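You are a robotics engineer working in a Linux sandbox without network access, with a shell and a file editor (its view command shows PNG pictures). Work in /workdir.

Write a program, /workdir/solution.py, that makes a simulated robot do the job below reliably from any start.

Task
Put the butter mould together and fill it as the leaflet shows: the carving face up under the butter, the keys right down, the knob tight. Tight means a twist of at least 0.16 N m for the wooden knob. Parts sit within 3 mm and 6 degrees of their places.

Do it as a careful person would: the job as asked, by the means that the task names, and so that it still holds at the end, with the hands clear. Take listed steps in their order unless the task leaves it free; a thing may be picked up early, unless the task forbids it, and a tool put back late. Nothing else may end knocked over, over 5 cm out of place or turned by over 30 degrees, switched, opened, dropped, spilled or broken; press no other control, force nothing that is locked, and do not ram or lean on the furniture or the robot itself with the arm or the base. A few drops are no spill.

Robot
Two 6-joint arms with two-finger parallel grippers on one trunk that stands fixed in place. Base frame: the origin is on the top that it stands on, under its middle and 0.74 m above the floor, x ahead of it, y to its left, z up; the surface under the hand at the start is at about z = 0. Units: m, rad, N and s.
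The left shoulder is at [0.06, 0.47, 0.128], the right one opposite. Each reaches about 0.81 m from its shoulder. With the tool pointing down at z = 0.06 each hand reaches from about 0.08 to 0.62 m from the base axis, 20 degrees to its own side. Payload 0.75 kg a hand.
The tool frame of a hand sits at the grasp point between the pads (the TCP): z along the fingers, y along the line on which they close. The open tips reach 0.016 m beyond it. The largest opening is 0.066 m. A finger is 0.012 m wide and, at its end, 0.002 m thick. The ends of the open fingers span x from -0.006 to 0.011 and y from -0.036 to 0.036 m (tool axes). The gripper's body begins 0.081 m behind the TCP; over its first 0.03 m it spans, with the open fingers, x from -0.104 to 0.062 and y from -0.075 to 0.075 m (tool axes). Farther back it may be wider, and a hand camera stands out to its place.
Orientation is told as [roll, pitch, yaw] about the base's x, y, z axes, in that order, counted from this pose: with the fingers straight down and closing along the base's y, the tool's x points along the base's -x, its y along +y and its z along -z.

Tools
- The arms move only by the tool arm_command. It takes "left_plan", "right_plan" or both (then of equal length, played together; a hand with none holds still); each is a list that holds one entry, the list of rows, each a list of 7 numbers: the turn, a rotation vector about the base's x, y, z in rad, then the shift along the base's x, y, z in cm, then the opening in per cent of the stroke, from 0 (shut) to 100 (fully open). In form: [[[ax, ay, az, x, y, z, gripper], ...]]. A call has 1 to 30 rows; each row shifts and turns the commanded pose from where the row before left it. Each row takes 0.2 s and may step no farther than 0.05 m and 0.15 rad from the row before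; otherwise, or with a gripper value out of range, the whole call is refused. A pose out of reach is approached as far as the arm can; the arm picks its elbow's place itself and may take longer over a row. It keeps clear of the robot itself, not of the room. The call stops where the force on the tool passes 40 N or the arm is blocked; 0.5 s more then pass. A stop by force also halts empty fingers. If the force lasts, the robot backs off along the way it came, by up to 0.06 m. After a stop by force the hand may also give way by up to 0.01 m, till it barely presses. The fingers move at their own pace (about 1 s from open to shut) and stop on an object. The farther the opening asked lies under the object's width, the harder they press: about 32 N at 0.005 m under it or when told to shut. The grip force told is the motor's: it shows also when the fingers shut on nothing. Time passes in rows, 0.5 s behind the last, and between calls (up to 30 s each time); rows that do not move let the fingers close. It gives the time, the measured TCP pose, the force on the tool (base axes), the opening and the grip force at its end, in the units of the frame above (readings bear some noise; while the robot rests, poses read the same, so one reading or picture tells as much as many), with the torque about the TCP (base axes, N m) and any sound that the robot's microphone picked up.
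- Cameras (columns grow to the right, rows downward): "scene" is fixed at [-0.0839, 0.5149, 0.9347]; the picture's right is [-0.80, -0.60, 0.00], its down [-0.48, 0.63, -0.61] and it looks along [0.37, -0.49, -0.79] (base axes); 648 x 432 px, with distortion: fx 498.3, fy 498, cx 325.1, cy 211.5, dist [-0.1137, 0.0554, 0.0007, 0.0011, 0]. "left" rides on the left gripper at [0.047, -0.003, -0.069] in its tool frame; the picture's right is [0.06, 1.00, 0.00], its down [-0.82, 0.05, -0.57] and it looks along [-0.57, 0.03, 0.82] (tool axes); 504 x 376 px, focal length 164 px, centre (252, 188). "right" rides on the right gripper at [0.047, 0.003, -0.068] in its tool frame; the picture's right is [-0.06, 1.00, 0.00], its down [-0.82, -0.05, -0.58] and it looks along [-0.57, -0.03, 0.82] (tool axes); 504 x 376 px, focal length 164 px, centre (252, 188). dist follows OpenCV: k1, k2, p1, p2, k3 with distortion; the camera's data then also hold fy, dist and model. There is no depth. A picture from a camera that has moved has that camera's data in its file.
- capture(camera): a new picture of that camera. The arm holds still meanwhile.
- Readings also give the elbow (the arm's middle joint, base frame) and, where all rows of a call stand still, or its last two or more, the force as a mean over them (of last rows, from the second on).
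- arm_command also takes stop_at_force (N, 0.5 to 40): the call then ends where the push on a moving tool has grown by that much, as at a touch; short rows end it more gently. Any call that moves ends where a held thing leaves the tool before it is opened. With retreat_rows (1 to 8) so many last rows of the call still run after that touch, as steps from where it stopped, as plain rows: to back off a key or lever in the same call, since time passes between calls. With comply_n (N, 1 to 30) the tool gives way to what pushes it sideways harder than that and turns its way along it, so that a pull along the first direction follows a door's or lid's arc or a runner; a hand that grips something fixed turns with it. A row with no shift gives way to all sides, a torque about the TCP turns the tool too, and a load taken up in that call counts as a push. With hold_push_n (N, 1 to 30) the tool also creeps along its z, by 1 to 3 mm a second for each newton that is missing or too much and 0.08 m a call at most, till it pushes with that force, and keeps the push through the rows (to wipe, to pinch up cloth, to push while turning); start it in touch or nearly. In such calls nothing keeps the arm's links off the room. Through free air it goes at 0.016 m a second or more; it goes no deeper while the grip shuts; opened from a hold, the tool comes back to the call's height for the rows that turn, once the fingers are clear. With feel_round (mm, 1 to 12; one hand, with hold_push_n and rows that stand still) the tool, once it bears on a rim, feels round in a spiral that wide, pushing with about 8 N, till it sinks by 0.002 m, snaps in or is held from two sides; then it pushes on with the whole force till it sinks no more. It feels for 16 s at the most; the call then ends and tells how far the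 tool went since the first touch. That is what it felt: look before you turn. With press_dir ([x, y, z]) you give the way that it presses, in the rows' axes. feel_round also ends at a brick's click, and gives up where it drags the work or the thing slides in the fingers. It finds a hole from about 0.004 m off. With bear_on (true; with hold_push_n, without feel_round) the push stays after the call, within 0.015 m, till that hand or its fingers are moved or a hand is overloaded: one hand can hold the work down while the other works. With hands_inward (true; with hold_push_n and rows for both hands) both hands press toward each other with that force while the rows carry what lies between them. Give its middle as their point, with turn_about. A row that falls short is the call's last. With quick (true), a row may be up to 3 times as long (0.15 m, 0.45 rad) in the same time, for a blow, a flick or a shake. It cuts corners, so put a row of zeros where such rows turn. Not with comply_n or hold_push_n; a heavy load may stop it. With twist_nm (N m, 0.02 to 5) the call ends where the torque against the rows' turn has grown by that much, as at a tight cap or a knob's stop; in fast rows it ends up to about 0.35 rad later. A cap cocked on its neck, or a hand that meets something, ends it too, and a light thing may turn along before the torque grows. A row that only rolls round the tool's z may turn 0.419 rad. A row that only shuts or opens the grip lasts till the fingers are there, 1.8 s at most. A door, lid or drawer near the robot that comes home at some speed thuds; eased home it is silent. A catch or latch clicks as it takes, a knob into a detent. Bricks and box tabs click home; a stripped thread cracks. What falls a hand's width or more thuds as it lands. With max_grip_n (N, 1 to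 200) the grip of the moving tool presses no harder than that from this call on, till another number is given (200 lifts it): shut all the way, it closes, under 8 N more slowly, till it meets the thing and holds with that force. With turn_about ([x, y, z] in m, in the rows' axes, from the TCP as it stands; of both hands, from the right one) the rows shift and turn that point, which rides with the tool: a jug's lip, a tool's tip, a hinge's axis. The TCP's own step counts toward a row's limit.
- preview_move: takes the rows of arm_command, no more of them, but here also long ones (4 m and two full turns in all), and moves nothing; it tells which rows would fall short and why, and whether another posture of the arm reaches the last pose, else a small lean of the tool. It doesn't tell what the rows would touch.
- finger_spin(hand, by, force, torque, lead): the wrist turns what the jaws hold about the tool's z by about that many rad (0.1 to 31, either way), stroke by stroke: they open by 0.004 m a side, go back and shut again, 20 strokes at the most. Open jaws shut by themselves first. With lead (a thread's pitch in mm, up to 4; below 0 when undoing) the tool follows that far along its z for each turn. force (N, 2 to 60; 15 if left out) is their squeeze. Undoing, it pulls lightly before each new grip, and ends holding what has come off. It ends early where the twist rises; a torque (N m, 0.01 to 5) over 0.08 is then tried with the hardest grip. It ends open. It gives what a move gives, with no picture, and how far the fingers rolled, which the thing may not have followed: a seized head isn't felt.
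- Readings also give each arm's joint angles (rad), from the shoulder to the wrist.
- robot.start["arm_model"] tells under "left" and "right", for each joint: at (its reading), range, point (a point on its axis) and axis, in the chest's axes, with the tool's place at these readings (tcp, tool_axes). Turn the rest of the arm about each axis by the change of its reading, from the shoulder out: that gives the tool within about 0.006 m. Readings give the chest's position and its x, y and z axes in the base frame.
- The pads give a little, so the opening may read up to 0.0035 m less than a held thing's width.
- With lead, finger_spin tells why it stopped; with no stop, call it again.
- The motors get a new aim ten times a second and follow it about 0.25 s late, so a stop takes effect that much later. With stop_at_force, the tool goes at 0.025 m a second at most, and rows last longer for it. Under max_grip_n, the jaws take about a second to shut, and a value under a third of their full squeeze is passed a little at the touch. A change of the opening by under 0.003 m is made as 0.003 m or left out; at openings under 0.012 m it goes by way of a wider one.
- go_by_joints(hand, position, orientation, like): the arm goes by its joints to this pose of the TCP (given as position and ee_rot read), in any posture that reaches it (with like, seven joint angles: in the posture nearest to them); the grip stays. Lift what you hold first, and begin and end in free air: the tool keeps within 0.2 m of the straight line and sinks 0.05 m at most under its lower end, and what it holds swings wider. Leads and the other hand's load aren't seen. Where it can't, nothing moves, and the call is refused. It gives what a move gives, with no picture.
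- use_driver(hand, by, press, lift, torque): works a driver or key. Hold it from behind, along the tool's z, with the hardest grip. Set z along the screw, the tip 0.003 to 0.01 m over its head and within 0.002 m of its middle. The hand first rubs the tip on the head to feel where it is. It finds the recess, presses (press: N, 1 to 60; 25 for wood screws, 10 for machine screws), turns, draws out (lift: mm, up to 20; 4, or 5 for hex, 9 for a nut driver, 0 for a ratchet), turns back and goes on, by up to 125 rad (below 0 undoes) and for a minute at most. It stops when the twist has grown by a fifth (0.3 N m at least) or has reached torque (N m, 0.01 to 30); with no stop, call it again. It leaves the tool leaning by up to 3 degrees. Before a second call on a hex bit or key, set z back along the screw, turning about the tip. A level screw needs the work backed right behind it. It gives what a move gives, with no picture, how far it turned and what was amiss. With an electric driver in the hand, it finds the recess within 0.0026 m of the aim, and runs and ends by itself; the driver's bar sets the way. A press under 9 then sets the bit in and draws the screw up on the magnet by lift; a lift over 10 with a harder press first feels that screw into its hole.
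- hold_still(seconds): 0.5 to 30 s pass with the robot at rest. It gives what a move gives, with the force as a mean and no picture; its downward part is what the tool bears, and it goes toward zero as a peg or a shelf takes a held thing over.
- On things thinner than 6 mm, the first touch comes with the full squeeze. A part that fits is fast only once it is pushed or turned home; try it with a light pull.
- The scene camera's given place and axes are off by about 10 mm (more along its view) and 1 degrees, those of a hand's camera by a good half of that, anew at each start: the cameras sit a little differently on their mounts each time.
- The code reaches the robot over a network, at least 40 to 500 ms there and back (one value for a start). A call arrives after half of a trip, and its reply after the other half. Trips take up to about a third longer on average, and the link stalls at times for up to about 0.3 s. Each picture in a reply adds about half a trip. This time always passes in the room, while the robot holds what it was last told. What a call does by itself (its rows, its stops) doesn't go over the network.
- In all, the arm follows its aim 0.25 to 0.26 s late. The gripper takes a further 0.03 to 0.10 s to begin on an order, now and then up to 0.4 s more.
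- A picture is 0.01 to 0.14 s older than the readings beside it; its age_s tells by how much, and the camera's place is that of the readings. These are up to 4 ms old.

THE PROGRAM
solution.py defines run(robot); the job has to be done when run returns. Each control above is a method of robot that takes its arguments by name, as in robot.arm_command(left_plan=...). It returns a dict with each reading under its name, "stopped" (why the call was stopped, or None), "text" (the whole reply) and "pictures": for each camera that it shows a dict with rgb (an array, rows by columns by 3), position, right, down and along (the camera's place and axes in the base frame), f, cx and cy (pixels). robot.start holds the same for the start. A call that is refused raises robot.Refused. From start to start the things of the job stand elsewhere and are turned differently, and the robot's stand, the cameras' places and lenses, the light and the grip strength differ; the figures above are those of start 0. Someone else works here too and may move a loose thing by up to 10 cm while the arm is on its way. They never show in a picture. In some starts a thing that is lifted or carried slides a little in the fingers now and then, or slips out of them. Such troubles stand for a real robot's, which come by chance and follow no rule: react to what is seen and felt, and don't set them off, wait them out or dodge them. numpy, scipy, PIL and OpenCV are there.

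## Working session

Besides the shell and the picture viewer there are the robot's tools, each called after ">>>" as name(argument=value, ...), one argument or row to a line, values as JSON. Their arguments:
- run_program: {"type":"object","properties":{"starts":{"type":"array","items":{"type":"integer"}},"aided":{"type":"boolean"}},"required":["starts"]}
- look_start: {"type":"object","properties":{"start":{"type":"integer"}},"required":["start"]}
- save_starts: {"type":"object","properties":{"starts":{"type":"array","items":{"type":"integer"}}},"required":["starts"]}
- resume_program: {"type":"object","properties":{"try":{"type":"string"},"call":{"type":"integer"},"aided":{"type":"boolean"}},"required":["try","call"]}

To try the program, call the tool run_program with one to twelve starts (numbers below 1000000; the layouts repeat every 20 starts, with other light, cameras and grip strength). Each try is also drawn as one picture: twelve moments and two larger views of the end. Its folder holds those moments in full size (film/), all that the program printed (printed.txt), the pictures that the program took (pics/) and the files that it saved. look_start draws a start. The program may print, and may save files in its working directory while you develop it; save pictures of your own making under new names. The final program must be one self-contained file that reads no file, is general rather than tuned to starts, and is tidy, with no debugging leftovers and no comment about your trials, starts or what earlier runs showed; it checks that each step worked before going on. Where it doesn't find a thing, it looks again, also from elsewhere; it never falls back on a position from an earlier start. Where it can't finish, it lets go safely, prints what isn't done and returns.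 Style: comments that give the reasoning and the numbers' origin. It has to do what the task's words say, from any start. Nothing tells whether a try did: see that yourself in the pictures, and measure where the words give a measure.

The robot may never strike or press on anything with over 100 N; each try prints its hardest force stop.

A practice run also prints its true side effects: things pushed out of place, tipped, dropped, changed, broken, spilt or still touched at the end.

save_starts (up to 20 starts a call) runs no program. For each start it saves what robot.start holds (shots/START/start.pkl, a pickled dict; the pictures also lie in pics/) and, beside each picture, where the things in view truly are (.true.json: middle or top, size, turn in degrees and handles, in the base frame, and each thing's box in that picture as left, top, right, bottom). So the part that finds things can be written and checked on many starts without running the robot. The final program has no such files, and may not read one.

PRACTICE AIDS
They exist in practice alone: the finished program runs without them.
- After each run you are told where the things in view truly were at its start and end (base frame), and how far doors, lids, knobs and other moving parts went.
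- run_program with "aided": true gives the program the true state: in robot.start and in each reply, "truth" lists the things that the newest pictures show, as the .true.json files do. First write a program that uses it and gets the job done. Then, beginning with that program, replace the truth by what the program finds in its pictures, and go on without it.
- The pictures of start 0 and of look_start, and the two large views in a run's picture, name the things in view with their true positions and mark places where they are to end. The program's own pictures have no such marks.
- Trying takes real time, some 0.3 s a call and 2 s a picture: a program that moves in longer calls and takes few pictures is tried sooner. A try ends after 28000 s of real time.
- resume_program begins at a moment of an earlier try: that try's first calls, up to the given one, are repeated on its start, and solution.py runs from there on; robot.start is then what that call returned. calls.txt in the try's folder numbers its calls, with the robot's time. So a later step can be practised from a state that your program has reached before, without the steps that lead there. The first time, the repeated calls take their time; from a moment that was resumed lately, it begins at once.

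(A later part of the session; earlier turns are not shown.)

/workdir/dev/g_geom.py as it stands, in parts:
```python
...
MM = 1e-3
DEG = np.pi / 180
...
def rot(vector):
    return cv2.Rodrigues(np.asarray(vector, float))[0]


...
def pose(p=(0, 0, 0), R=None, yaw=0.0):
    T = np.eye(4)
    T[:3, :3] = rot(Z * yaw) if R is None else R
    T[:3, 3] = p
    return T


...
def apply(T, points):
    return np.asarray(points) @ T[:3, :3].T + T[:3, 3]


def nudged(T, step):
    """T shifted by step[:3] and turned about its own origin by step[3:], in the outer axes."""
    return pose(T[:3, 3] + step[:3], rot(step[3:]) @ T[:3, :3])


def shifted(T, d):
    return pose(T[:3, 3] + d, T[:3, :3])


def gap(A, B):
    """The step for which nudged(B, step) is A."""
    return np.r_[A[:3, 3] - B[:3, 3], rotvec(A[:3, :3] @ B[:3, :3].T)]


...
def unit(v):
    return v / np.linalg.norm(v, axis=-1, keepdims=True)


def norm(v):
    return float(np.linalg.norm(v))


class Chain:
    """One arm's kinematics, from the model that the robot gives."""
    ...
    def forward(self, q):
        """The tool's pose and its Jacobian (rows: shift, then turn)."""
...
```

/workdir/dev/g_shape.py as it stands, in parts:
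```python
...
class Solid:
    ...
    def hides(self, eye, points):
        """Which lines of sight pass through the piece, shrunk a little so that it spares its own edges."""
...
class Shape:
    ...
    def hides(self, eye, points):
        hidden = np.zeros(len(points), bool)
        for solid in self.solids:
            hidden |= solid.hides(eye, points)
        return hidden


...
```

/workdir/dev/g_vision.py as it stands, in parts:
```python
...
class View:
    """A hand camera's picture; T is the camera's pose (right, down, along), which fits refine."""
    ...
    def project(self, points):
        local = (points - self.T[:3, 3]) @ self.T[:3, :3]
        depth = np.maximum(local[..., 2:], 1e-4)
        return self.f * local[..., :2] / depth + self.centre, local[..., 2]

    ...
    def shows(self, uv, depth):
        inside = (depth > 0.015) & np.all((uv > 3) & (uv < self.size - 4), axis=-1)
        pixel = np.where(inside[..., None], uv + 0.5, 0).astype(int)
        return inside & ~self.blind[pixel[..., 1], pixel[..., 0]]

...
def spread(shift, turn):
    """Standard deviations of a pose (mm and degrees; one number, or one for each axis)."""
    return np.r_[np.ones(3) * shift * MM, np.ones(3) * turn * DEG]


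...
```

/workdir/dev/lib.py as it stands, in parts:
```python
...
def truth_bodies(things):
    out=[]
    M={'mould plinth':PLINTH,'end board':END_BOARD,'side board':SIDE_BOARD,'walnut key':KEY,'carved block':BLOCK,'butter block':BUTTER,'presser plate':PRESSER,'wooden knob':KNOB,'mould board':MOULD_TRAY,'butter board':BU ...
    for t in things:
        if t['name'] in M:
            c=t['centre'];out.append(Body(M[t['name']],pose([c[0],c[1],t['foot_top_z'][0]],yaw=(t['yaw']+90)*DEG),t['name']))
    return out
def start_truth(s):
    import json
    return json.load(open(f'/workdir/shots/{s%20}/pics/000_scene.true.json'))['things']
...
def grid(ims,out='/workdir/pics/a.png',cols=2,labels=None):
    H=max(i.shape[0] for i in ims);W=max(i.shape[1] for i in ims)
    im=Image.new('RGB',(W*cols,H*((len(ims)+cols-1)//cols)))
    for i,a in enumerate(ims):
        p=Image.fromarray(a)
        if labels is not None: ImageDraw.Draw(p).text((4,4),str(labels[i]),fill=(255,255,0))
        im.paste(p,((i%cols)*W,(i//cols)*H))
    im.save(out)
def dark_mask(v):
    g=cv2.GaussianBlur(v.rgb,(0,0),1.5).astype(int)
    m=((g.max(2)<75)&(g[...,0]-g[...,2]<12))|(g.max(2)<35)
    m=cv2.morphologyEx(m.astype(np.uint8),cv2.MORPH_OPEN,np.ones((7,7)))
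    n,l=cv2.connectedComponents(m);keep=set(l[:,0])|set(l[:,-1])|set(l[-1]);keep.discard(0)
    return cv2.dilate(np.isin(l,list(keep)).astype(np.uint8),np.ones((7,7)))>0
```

```bash
cd /workdir; cat > dev/t3.py <<'EOF'
exec(open('/workdir/dev/lib.py').read())
from scipy.optimize import least_squares
import itertools
sets=[]
for r in ('1','15','18'):
    P=pickle.load(open(f'runs/007_start{r}/cams.pkl','rb'))
    for h in('left','right'):
        sets.append((Chain(P['start'],h),[v for v in P['views'] if v['hand']==h]))
def model(ch,v,x,mode):
    q=v['q'];T,J=ch.forward(q);dq=x[:6].copy()
    if 'grav' in mode:
        # levers
        dq[1]+=x[18]*J[2,1]/0.3;dq[2]+=x[19]*J[2,2]/0.3
        arm=T[:3,:3]@np.array([-0.02,0,-0.1])
        Jc=J[:3]+np.cross(J[3:].T,arm).T
        dq[3]+=x[20]*Jc[2,3]/0.1;dq[4]+=x[21]*Jc[2,4]/0.1
    if 'gain' in mode: dq+=x[22:28]*(q-ch.at)
    T2=ch.forward(q+dq)[0]
    if 'base' in mode: T2=shifted(T2,x[12:15])
    if 'baserot' in mode: T2=pose(R=rot(np.r_[x[15:17],0]))@T2
    if 'tcpfix' in mode: T2=shifted(T2,x[17]*10*(T[:3,3]-T2[:3,3]))
    return T2@nudged(v['Xc'],x[6:12])
for mode in (('base',),('tcpfix',),('base','grav'),('base','baserot'),('base','gain')):
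    print(mode)
    for ch,V in sets:
        def res(x): return np.concatenate([gap(v['T'],model(ch,v,x,mode))/spread(0.7,0.15) for v in V]+[x[:6]/0.05,x[6:12]/spread(6,1),x[12:]/0.05])
        x=least_squares(res,np.zeros(28),loss='soft_l1',max_nfev=15).x
        r=res(x)[:6*len(V)].reshape(-1,6)*[.7,.7,.7,.15,.15,.15]
        print('  mad',1.48*np.median(abs(r),0),'dq',(x[:6]/DEG).round(1),'cam',(x[6:9]*1000).round(1),'base',(x[12:15]*1000).round(1),(x[15:][x[15:]!=0]/DEG).round(2))
EOF
OMP_NUM_THREADS=1 python3 dev/t3.py
```

```text
('base',)
  mad [0.27 0.34 0.32 0.05 0.09 0.05] dq [ 0.3  0.2 -0.4 -0.9 -1.9  0.4] cam [ 1.8 -3.1  6.9] base [-8.3 -0.9  0.2] []
  mad [0.43 0.31 0.32 0.12 0.12 0.05] dq [ 1.7 -0.1  0.1 -4.8 -1.5 -2.4] cam [1.9 1.1 7.5] base [-4.9  2.7  1. ] []
  mad [0.34 0.39 0.39 0.12 0.14 0.07] dq [-0.4 -0.   0.5  1.5 -1.5  1.2] cam [-4.5  2.6 10.4] base [-3.6  1.1  2.4] []
  mad [0.37 0.35 0.55 0.15 0.16 0.07] dq [-1.3 -0.3  0.1  4.6  0.5  1.3] cam [ 5.8  3.7 -9.8] base [ 2.3 -4.8  1.9] []
  mad [0.39 0.68 1.42 0.31 0.62 0.3 ] dq [-0.8 -0.1  0.5  2.4  0.7  0.4] cam [-2.5 -3.4 -2.7] base [6.  4.9 4.7] []
  mad [0.31 0.47 0.62 0.1  0.11 0.04] dq [ 0.   0.2 -0.4 -0.1 -2.5  1.8] cam [-9.3 -4.   1.3] base [-10.1  -0.3   0.7] []
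('tcpfix',)
  mad [0.93 2.03 0.79 0.16 0.19 0.08] dq [ 1.2 -0.4  0.8 -0.8 -2.3  1.1] cam [ 3.2 -3.3  5.4] base [0. 0. 0.] [0.97]
  mad [1.99 0.87 0.7  0.15 0.2  0.06] dq [ 2.3 -0.2  0.3 -4.8 -1.6 -1.4] cam [2.1 1.1 6.2] base [-0.  0.  0.] [0.27]
  mad [0.78 0.94 0.77 0.13 0.19 0.06] dq [-0.2 -0.5  1.   1.5 -1.6  1.4] cam [-3.7  2.3  8.7] base [0. 0. 0.] [1.81]
  mad [1.97 0.82 0.72 0.15 0.17 0.07] dq [-1.8 -0.7  0.3  4.6  0.7  1. ] cam [ 5.9  2.7 -9.7] base [-0.  0.  0.] [0.13]
  mad [2.05 1.99 1.08 0.35 0.24 0.09] dq [-2.  -0.4  0.2  3.5  1.4 -0.5] cam [-3.9 -2.3 -3.7] base [0. 0. 0.] [1.2]
  mad [1.12 1.62 1.37 0.19 0.24 0.07] dq [ 1.1 -0.6  0.7 -0.1 -2.8  2.5] cam [-7.7 -2.9  0.6] base [0. 0. 0.] [1.53]
('base', 'grav')
  mad [0.27 0.34 0.31 0.05 0.09 0.04] dq [ 0.3  0.3 -0.5 -0.9 -2.   0.4] cam [ 1.8 -3.1  7. ] base [-8.4 -0.8  0.4] [ 0.    0.    0.    0.02 -0.11  0.06  0.03]
  mad [0.45 0.34 0.3  0.11 0.1  0.04] dq [ 1.7 -0.1  0.1 -4.8 -1.6 -2.3] cam [1.8 1.1 7.9] base [-4.6  2.7  1.7] [ 0.    0.   -0.   -0.02 -0.06 -0.39  0.05]
  mad [0.49 0.67 0.62 0.28 0.43 0.23] dq [-0.4 -0.1 -0.2  0.9 -0.4  0.7] cam [-4.4  2.2  9.2] base [-4.2 -0.1 -3. ] [ 0.   -0.    0.    0.03  0.17 -0.02  0.04]
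  mad [0.41 0.38 0.28 0.11 0.15 0.07] dq [-1.3 -0.3  0.1  4.6  0.6  3.1] cam [ 6.   2.  -9.9] base [ 2.5 -4.6  0.5] [-0.   -0.   -0.    0.03  0.09  0.01 -0.05]
  mad [0.47 0.72 0.77 0.27 0.58 0.11] dq [-0.9 -0.1  0.5  3.8  0.8  0.2] cam [-2.5 -3.3 -1.9] base [8.4 4.9 4.6] [-0.    0.    0.    0.21 -0.37 -0.27  0.11]
  mad [0.35 0.45 0.7  0.1  0.12 0.05] dq [ 0.   0.2 -0.8 -0.1 -2.5  1.5] cam [-9.2 -3.8  1.4] base [-10.   -0.4   0.7] [-0.    0.   -0.   -0.01 -0.42  0.09  0.33]
('base', 'baserot')
  mad [0.29 0.34 0.33 0.04 0.08 0.05] dq [ 0.3  0.3 -0.4 -0.9 -1.9  0.4] cam [ 1.8 -3.1  6.9] base [-8.1 -0.9  0.3] [-0.02 -0.06]
  mad [0.48 0.32 0.45 0.1  0.09 0.04] dq [ 1.7 -0.5 -0.1 -4.8 -1.5 -1.1] cam [ 1.9 -0.   7.6] base [-6.6  1.5 -1.4] [-0.36  0.47]
  mad [0.42 0.52 0.26 0.12 0.28 0.12] dq [-0.5  0.3  0.6  1.7 -1.8  0.6] cam [-4.5  2.3 10.8] base [-2.9  0.8  5.2] [-0.21 -0.3 ]
  mad [1.31 1.27 1.73 0.69 0.74 0.74] dq [-1.2 -0.1 -0.1  2.1  0.1  1.2] cam [  6.4   4.5 -10.3] base [-5.5  0.1 10.5] [0.88 1.07]
  mad [0.45 0.57 0.97 0.21 0.33 0.1 ] dq [-0.9 -0.1  0.5  2.6  0.7  0.4] cam [-2.5 -3.4 -1.8] base [ 3.4  2.1 10.5] [-0.68  0.64]
  mad [0.35 0.48 0.43 0.1  0.14 0.05] dq [ 0.1  0.2 -0.3  0.  -2.5  1.5] cam [-9.3 -3.8  1.4] base [-9.  -0.7 -0.3] [-0.08 -0.17]
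('base', 'gain')
  mad [0.25 0.33 0.31 0.04 0.08 0.05] dq [ 0.3  0.2 -0.4 -0.9 -1.9  0.4] cam [ 1.8 -3.1  6.9] base [-8.3 -0.9  0.3] [ 0.    0.   -0.    0.   -0.    0.    0.    0.03 -0.    0.03  0.06  0.02 -0.01]
  mad [0.4  0.33 0.28 0.09 0.11 0.06] dq [ 1.7 -0.   0.2 -4.8 -1.7 -1.4] cam [1.9 0.3 7.9] base [-4.7  2.5  2.3] [ 0.   -0.   -0.    0.   -0.    0.    0.   -0.1  -0.01 -0.02 -0.4   0.01 -0.  ]
  mad [0.34 0.42 0.4  0.14 0.14 0.06] dq [-0.4  0.   0.4  1.5 -1.5  1.2] cam [-4.5  2.6 10.4] base [-4.   1.3  2.6] [ 0.   -0.    0.   -0.   -0.    0.   -0.   -0.01 -0.04  0.07  0.04  0.09 -0.  ]
  mad [0.93 1.05 1.   1.14 1.96 0.44] dq [-1.3 -0.2 -0.1  2.3 -0.1  1.3] cam [ 6.5  4.2 -9.1] base [-1.7 -3.3  3.6] [-0.   -0.   -0.   -0.    0.    0.    0.    0.02 -0.1  -0.01  0.04  0.01 -0.2 ]
  mad [0.4  0.59 0.87 0.18 0.34 0.11] dq [-0.9 -0.3  0.6  3.7  0.8  0.2] cam [-2.5 -3.2 -2.3] base [8.1 5.6 3.7] [ 0.    0.    0.   -0.    0.   -0.    0.   -0.12  0.03  0.12 -0.   -0.03  0.01]
  mad [0.32 0.49 0.57 0.09 0.11 0.06] dq [ 0.   0.3 -0.4 -0.1 -2.5  1.5] cam [-9.3 -3.9  1.2] base [-10.1  -0.5   0.7] [-0.    0.    0.    0.   -0.    0.    0.   -0.06  0.02  0.03  0.05  0.07 -0.02]
```

```bash
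cd /workdir; cat >> dev/lib.py <<'EOF'
def load_cams(runs=('007_start1','007_start15','007_start18')):
    out=[]
    for r in runs:
        P=pickle.load(open(f'/workdir/runs/{r}/cams.pkl','rb'));B=truth_bodies(start_truth(P['s']));V=[]
        for e in P['views']:
            v=View(e['pic']);v.T=e['T'];v.blind=dark_mask(v);v.hand=e['hand'];v.sharp=not(P['s']==18 and e['hand']=='left');V.append(v)
        out.append((B,V))
    return out
def ortho(items,o,a,b,ra,rb,px=6,top=6,lift=1.5,tick=10):
    """items: (view, body, all bodies); plane o+u*a+v*b in the body's frame (mm); seen from the side of a x b"""
    o,a,b=(np.array(t,float) for t in(o,a,b));n=np.cross(a,b)
    U,W=np.meshgrid(np.arange(ra[0],ra[1],1/px)+.5/px,np.arange(rb[1],rb[0],-1/px)-.5/px)
    L=(o+U[...,None]*a+W[...,None]*b)*MM;c=[]
    for v,body,B in items:
        cen=apply(body.T,L.mean((0,1)));d=v.T[:3,3]-cen;cs=unit(d)@body.T[:3,:3]@n
        uv,dep=v.project(apply(body.T,L[::20,::20].reshape(-1,3)))
        if cs>0.25 and v.sharp and v.shows(uv,dep).mean()>0.6: c.append((cs**0.8/norm(d),v,body,B))
    c.sort(key=lambda t:-t[0]);acc=0;wt=1e-9
    for s,v,body,B in c[:top]:
        P=apply(body.T,L);uv,dep=v.project(P);im=cv2.remap(v.rgb.astype(np.float32),uv.astype(np.float32),None,cv2.INTER_CUBIC)
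        w=v.shows(uv,dep).astype(np.float32);Ps=apply(body.T,L[::4,::4]+n*lift*MM);hid=np.zeros(Ps.shape[:2],bool)
        for ob in B:
            if ob.shape not in (MOULD_TRAY,BUTTER_TRAY) or body is ob: hid|=ob.hides(v.T[:3,3],Ps.reshape(-1,3)).reshape(hid.shape)
        w=w*(1.001-cv2.resize(hid.astype(np.float32),w.shape[::-1]))*s**4
        acc=acc+im*w[...,None];wt=wt+w
    im=np.clip(acc/wt[...,None],0,255);lo,hi=np.percentile(im,[0.5,99.5]);im=(255*np.clip((im-lo)/(hi-lo),0,1)**0.7).astype(np.uint8)
    p=Image.fromarray(im);d=ImageDraw.Draw(p)
    for u in range(int(np.ceil(ra[0]/tick))*tick,int(ra[1]),tick):
        d.text(((u-ra[0])*px+2,0),str(u),fill=(0,255,255))
        for w in range(int(np.ceil(rb[0]/tick))*tick,int(rb[1]),tick):
            x,y=(u-ra[0])*px,(rb[1]-w)*px;d.line([x-2,y,x+2,y],fill=(0,255,255));d.line([x,y-2,x,y+2],fill=(0,255,255));d.text((0,y-5),str(w),fill=(0,255,255))
    return np.array(p)
EOF
cat > dev/t4.py <<'EOF'
exec(open('/workdir/dev/lib.py').read())
S=load_cams()
def it(shape,pick=None): return [(v,b,B) for B,V in S for v in V for b in B if b.shape is shape and (pick is None or pick(b))]
ims=[ortho(it(END_BOARD),(0,-9,0),X,Z,(-75,75),(-5,78)),
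ortho(it(END_BOARD),(0,0,48),X,Y,(-75,75),(-20,20),top=12),
ortho(it(SIDE_BOARD),(-6,0,0),-Y,Z,(-50,100),(-5,70)),
ortho(it(PLINTH),(0,0,22),X,Y,(-45,45),(35,85),px=10,top=10),
ortho(it(KEY),(0,-3.5,0),X,Z,(-25,25),(-5,78),top=10),
ortho(it(PRESSER),(0,0,10),Y,-X,(-60,60),(-35,35),top=4),
]
grid(ims)
EOF
python3 dev/t4.py
```

```text
(no output)
```

View /workdir/pics/a.png

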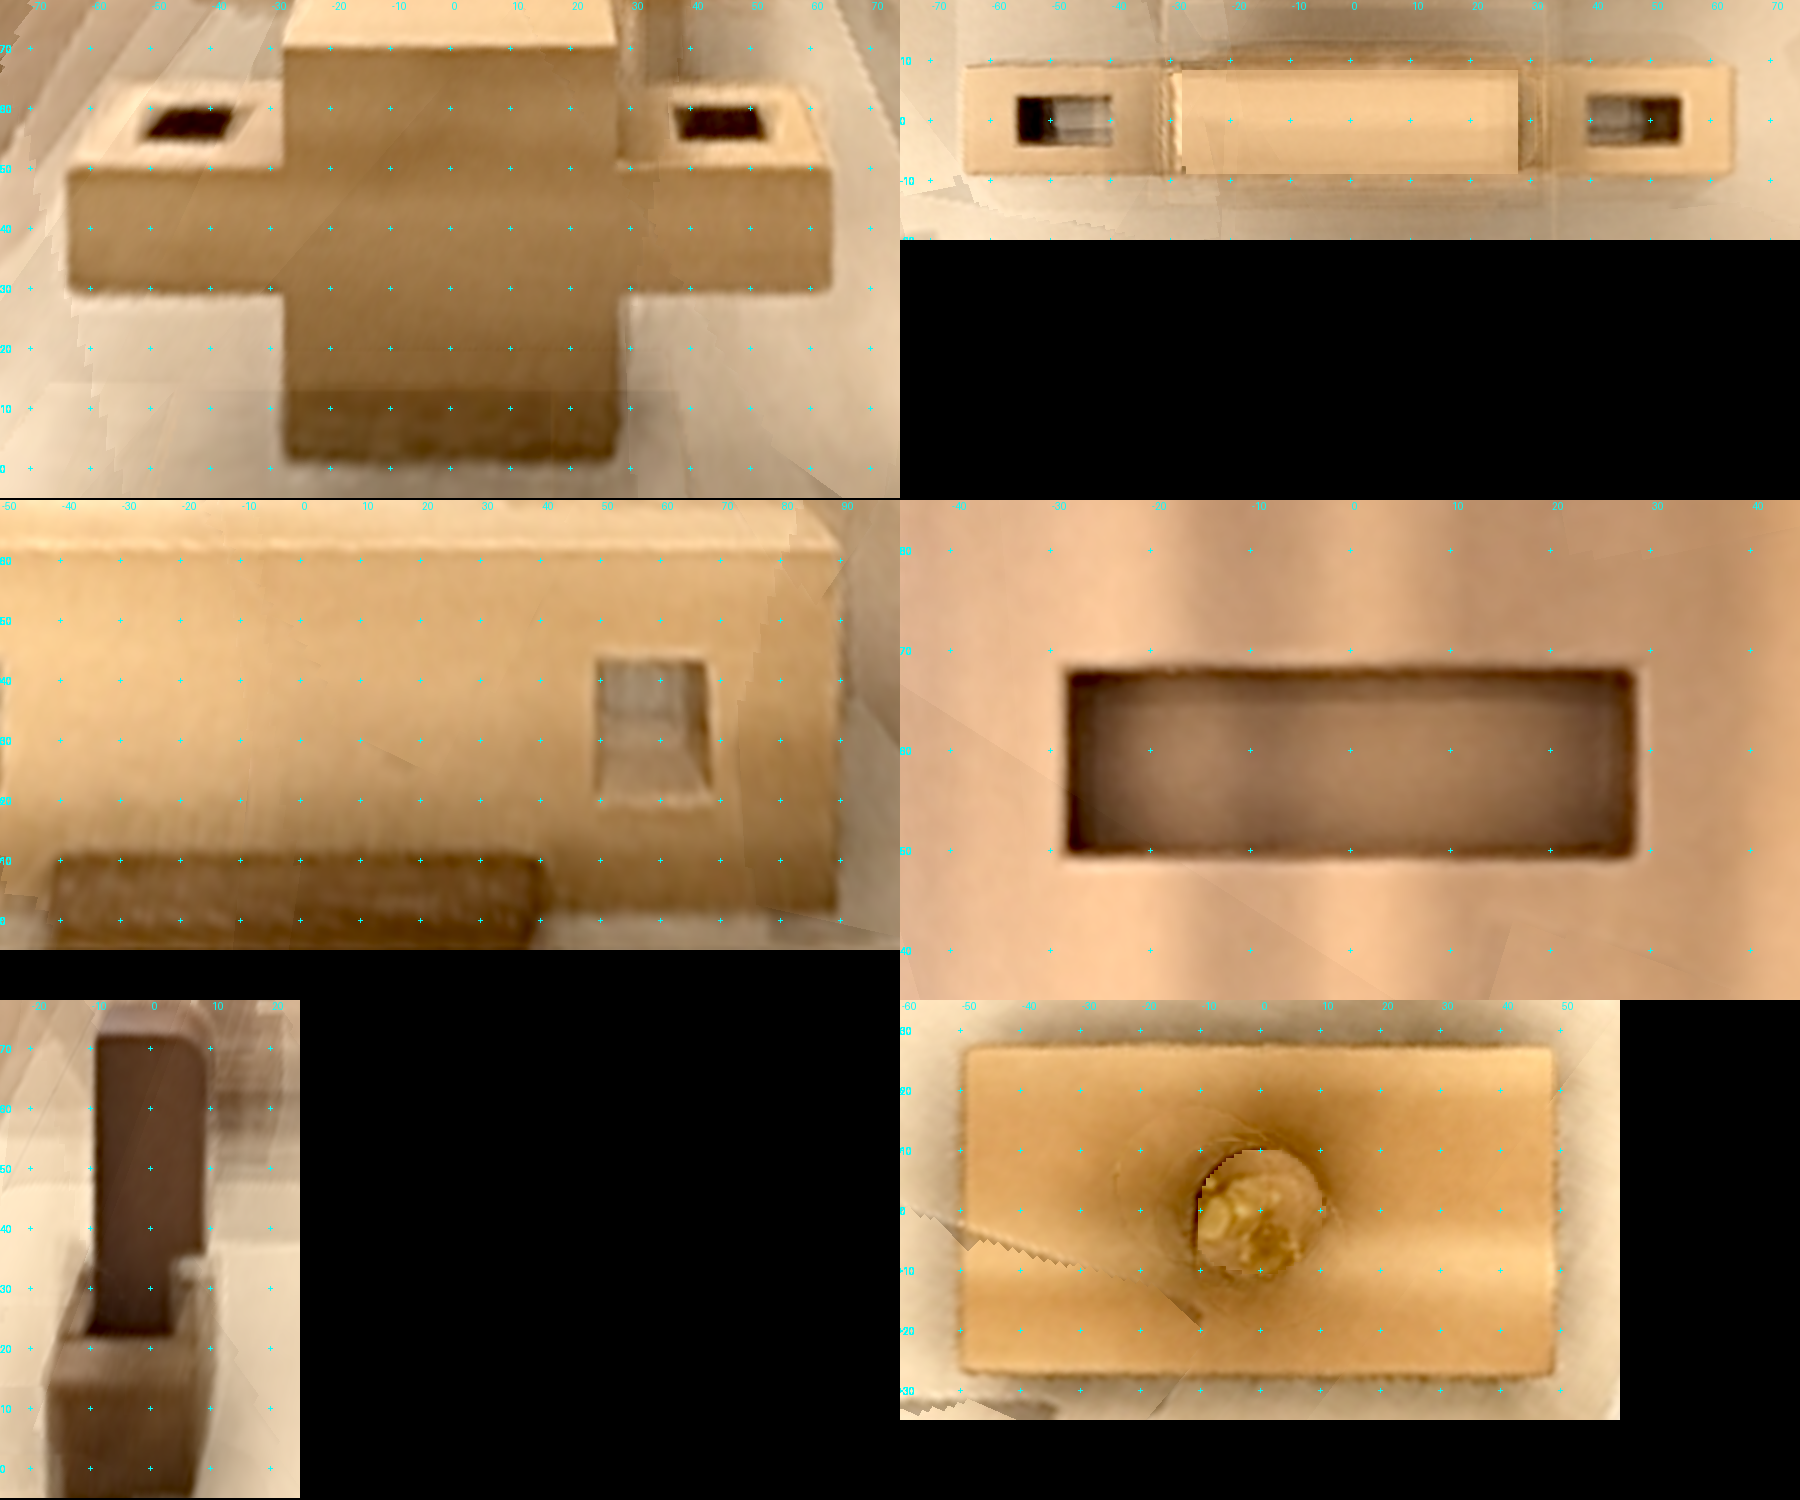

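```bash
cd /workdir/dev && ls -la . ../runs && cat g_geom.py g_shape.py g_models.py
```

```text
.:
total 72
drwxr-xr-x 2 agent agent 4096 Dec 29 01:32 .
drwxr-xr-x 7 agent agent 4096 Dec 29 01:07 ..
-rw-r--r-- 1 agent agent 1612 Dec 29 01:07 base0.py
-rw-r--r-- 1 agent agent  962 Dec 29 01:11 c1.py
-rw-r--r-- 1 agent agent  743 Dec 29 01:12 c2.py
-rw-r--r-- 1 agent agent 3105 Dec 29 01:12 g_geom.py
-rw-r--r-- 1 agent agent 1814 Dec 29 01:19 g_models.py
-rw-r--r-- 1 agent agent 5241 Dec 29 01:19 g_shape.py
-rw-r--r-- 1 agent agent 7122 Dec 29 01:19 g_vision.py
-rw-r--r-- 1 agent agent 4372 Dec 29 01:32 lib.py
-rw-r--r-- 1 agent agent  785 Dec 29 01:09 sheet.py
-rw-r--r-- 1 agent agent  395 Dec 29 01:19 t1.py
-rw-r--r-- 1 agent agent 1954 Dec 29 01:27 t2.py
-rw-r--r-- 1 agent agent 1486 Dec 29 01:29 t3.py
-rw-r--r-- 1 agent agent  541 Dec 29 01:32 t4.py

../runs:
total 48
drwxr-xr-x 12 agent agent 4096 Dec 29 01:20 .
drwxr-xr-x  7 agent agent 4096 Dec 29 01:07 ..
drwxr-xr-x  3 agent agent 4096 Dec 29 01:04 002_start18
drwxr-xr-x  4 agent agent 4096 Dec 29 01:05 003_start18
drwxr-xr-x  4 agent agent 4096 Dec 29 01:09 004_start18
drwxr-xr-x  4 agent agent 4096 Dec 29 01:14 005_start15
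drwxr-xr-x  4 agent agent 4096 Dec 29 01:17 006_start1
drwxr-xr-x  4 agent agent 4096 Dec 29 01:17 006_start15
drwxr-xr-x  4 agent agent 4096 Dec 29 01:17 006_start3
drwxr-xr-x  4 agent agent 4096 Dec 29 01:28 007_start1
drwxr-xr-x  4 agent agent 4096 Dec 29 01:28 007_start15
drwxr-xr-x  4 agent agent 4096 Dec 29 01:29 007_start18
import numpy as np
import cv2
from scipy.spatial import ConvexHull, cKDTree
from scipy.spatial.transform import Rotation

MM = 1e-3
DEG = np.pi / 180
X, Y, Z = np.eye(3)
DOWN = np.diag([-1.0, 1.0, -1.0])  # the tool's axes when its roll, pitch and yaw read zero


# ---------------------------------------------------------------- poses (4 x 4 matrices)

def rot(vector):
    return cv2.Rodrigues(np.asarray(vector, float))[0]


def rotvec(R):
    return Rotation.from_matrix(R).as_rotvec()


def pose(p=(0, 0, 0), R=None, yaw=0.0):
    T = np.eye(4)
    T[:3, :3] = rot(Z * yaw) if R is None else R
    T[:3, 3] = p
    return T


def inv(T):
    return pose(-T[:3, :3].T @ T[:3, 3], T[:3, :3].T)


def apply(T, points):
    return np.asarray(points) @ T[:3, :3].T + T[:3, 3]


def nudged(T, step):
    """T shifted by step[:3] and turned about its own origin by step[3:], in the outer axes."""
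    return pose(T[:3, 3] + step[:3], rot(step[3:]) @ T[:3, :3])


def shifted(T, d):
    return pose(T[:3, 3] + d, T[:3, :3])


def gap(A, B):
    """The step for which nudged(B, step) is A."""
    return np.r_[A[:3, 3] - B[:3, 3], rotvec(A[:3, :3] @ B[:3, :3].T)]


def yaw_of(T):
    return np.arctan2(T[1, 0], T[0, 0])


def wrap(angle, period=2 * np.pi):
    return (angle + period / 2) % period - period / 2


def unit(v):
    return v / np.linalg.norm(v, axis=-1, keepdims=True)


def norm(v):
    return float(np.linalg.norm(v))


class Chain:
    """One arm's kinematics, from the model that the robot gives."""
    USED = [0, 1, 3, 4, 5, 6]  # the third of the seven listed joints has no travel

    def __init__(self, start, side):
        model = start["arm_model"][side]
        chest = np.array([0, 0, start["chest position"][2]])
        self.at = np.array(model["at"])[self.USED]
        self.range = np.array(model["range"])[self.USED]
        self.point = np.array(model["point"])[self.USED] + chest
        self.axis = unit(np.array(model["axis"])[self.USED])
        axes = Rotation.from_matrix(np.array(model["tool_axes"]).T).as_matrix()
        self.tool = pose(model["tcp"] + chest, axes)

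    def forward(self, q):
        """The tool's pose and its Jacobian (rows: shift, then turn)."""
        T, axes, points = np.eye(4), [], []
        for a, c, angle in zip(self.axis, self.point, q - self.at):
            axes.append(T[:3, :3] @ a)
            points.append(apply(T, c))
            R = rot(a * angle)
            T = T @ pose(c - R @ c, R)
        T = T @ self.tool
        return T, np.c_[np.cross(axes, T[:3, 3] - points), axes].T

    def inverse(self, T, q):
        """The joint angles near q that put the tool at T, or None."""
        for _ in range(60):
            now, J = self.forward(q)
            miss = gap(T, now)
            if norm(miss[:3]) < 1e-5 and norm(miss[3:]) < 1e-4:
                inside = np.all((q > self.range[:, 0]) & (q < self.range[:, 1]))
                return q if inside else None
            step = np.linalg.solve(J.T @ J + 1e-5 * np.eye(6), J.T @ miss)
            q = q + step * min(1.0, 0.35 / np.abs(step).max())
        return None


# ---------------------------------------------------------------- shapes

def box(x, y, z):
    """The corners of a box, in mm; a single number stands for that much to either side."""
    spans = [(-s, s) if np.isscalar(s) else s for s in (x, y, z)]
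    return np.array([[a, b, c] for a in spans[0] for b in spans[1] for c in spans[2]], float)


def slab(outline, half):
    """An outline of (x, z) points, drawn out along y."""
    return np.array([[x, y, z] for x, z in outline for y in (-half, half)], float)


def turned(profile, sides=24):
    """A turned piece from (radius, z) points."""
    angles = np.arange(sides) * 2 * np.pi / sides
    return np.array([[r * np.cos(a), r * np.sin(a), z] for r, z in profile for a in angles])


def rounded(x, y, radius, levels):
    """A plate with round corners; levels are (inset, z) pairs."""
    angles = np.linspace(0, np.pi / 2, 5)
    return np.array([[sx * (x - radius + (radius - inset) * np.cos(a)),
                      sy * (y - radius + (radius - inset) * np.sin(a)), z]
                     for inset, z in levels for sx in (-1, 1) for sy in (-1, 1) for a in angles])


def rectangle(x, y, z):
    c = box(x, y, (z, z))[[0, 2, 6, 4]]
    return [(c[i], c[(i + 1) % 4]) for i in range(4)]


class Solid:
    """A convex piece: the points x with normal . x + offset <= 0 for all its faces."""

    def __init__(self, corners):
        self.hull = ConvexHull(corners)
        planes = np.unique(self.hull.equations.round(7), axis=0)
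        self.normal, self.offset = planes[:, :3], planes[:, 3]
        self.centre = corners.mean(0)
        self.radius = np.linalg.norm(corners - self.centre, axis=1).max()

    def depth(self, points):
        """How far inside the points lie (below zero: at least that far outside)."""
        return -(points @ self.normal.T + self.offset).max(1)

    def edges(self):
        h = self.hull
        for i, neighbours in enumerate(h.neighbors):
            for k, j in enumerate(neighbours):
                if j > i and h.equations[i, :3] @ h.equations[j, :3] < 0.99999:
                    a, b = h.points[np.delete(h.simplices[i], k)]
                    yield a, b, h.equations[i, :3], h.equations[j, :3]

    def hides(self, eye, points):
        """Which lines of sight pass through the piece, shrunk a little so that it spares its own edges."""
        ray = points - eye
        along = np.clip(ray @ (self.centre - eye) / (ray * ray).sum(1), 0, 1)
        near = np.linalg.norm(eye + along[:, None] * ray - self.centre, axis=1) < self.radius
        if near.any():
            slope = ray[near] @ self.normal.T + 1e-12
            cut = -(self.normal @ eye + self.offset + 0.1 * MM) / slope
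            enter = np.where(slope < 0, cut, 0).max(1)
            leave = np.where(slope > 0, cut, 1).min(1)
            near[near] = np.maximum(enter, 0) < np.minimum(leave, 1)
        return near


class Shape:
    """A rigid thing made of convex pieces (mm), with a point on each mm of its edges.

    marks are edges that lie in an upward face: the rim of a shallow slot, a sheet of paper.
    """

    def __init__(self, *pieces, marks=()):
        self.solids = [Solid(p * MM) for p in pieces]
        self.corners = np.vstack(pieces) * MM
        runs = [self._run(a * MM, b * MM, Z, Z, 1.0) for a, b in marks]
        for solid in self.solids:
            others = [s for s in self.solids if s is not solid]
            for a, b, n1, n2 in solid.edges():
                # Where faces meet at under 40 degrees, the edge shows only as an outline.
                run = self._run(a, b, n1, n2, float(n1 @ n2 < np.cos(40 * DEG)))
                # An edge is gone where another piece lies against one of its faces.
                free = np.ones(len(run), bool)
                for face, other_face in ((n1, n2), (n2, n1)):
                    probe = run[:, :3] + 0.05 * MM * (face - unit(other_face - face * (n1 @ n2)))
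                    for other in others:
                        free &= other.depth(probe) < 0
                runs.append(run[free])
        self.edge = np.concatenate([np.full(len(r), i) for i, r in enumerate(runs)])
        table = np.vstack(runs)
        self.points, self.steps, self.n1, self.n2 = (table[:, i:i + 3] for i in (0, 3, 6, 9))
        self.crease = table[:, 12] > 0

    @staticmethod
    def _run(a, b, n1, n2, crease):
        count = max(1, round(norm(b - a) / MM))
        points = a + np.outer((np.arange(count) + 0.5) / count, b - a)
        return np.c_[points, np.tile(np.r_[(b - a) / count, n1, n2, crease], (count, 1))]

    def depth(self, points):
        return np.max([s.depth(points) for s in self.solids], axis=0)

    def hides(self, eye, points):
        hidden = np.zeros(len(points), bool)
        for solid in self.solids:
            hidden |= solid.hides(eye, points)
        return hidden


class Body:
    """A shape at a pose in the base frame."""

    def __init__(self, shape, T, name=""):
        self.shape, self.T, self.name = shape, T, name

    def hides(self, eye, points):
        back = inv(self.T)
        return self.shape.hides(apply(back, eye), apply(back, points))

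    def depth(self, points):
        return self.shape.depth(apply(inv(self.T), points))


# ---------------------------------------------------------------- the kit
# Sizes in mm, measured in close pictures. Each part's origin is the middle of its underside,
# and its axes are those that it has in the finished mould, whose length runs along y.

SLOT_Y = 59.0
PLINTH = Shape(box(90, 110, (0, 22)),
               marks=[e for s in (-1, 1) for e in rectangle(24, (s * SLOT_Y - 10.5, s * SLOT_Y + 10.5), 22)])


def _end_board():
    pieces = [box(28, 9, (30, 70)), box(22, 9, (0, 30))]
    for s in (-1, 1):
        z = (30, 48)
        pieces += [box((s * 28, s * 40), 9, z), box((s * 56, s * 64), 9, z),
                   box((s * 40, s * 56), (4, 9), z), box((s * 40, s * 56), (-9, -4), z)]
    return Shape(*pieces)


def _side_board():
    pieces = [box(6, 90, (0, 21)), box(6, 90, (41, 62)), box(6, 49, (21, 41))]
    return Shape(*pieces, *[box(6, (s * 69, s * 90), (21, 41)) for s in (-1, 1)])


END_BOARD, SIDE_BOARD = _end_board(), _side_board()
KEY = Shape(slab([(-9.5, 0), (3, 0), (5, 36), (-9.5, 36)], 3.5),
            slab([(-9.5, 36), (9.5, 36), (9.5, 66), (8, 70), (4, 72), (-9.5, 72)], 3.5))
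BLOCK = Shape(box(27.5, 49.5, (0, 12)))
BUTTER = Shape(rounded(26, 48, 4, [(4, 0), (1.2, 1.2), (0, 4), (0, 34), (1.2, 36.8), (4, 38)]))
PRESSER = Shape(box(27, 49, (0, 10)), turned([(11, 10), (11, 34)]), turned([(4, 34), (4, 44)], 12))
KNOB = Shape(turned([(10, 0), (10, 13)]), turned([(10, 13), (17, 17), (18, 22), (18, 28), (16, 32), (10, 33)]))
TRAY = rounded(165, 175, 10, [(0, 0), (0, 10)])
MOULD_TRAY = Shape(TRAY, *[box((x + s * 6.5, x + s * 12.5), (35, 105), (10, 22)) for x in (-100, -15) for s in (-1, 1)])
BUTTER_TRAY = Shape(TRAY, *[box((-112 - 13, -112 + 10), (y - 9, y + 9), (10, 32)) for y in (125, 65, 5, -55)],
                    marks=rectangle((-40, 46), (25, 145), 10))
```

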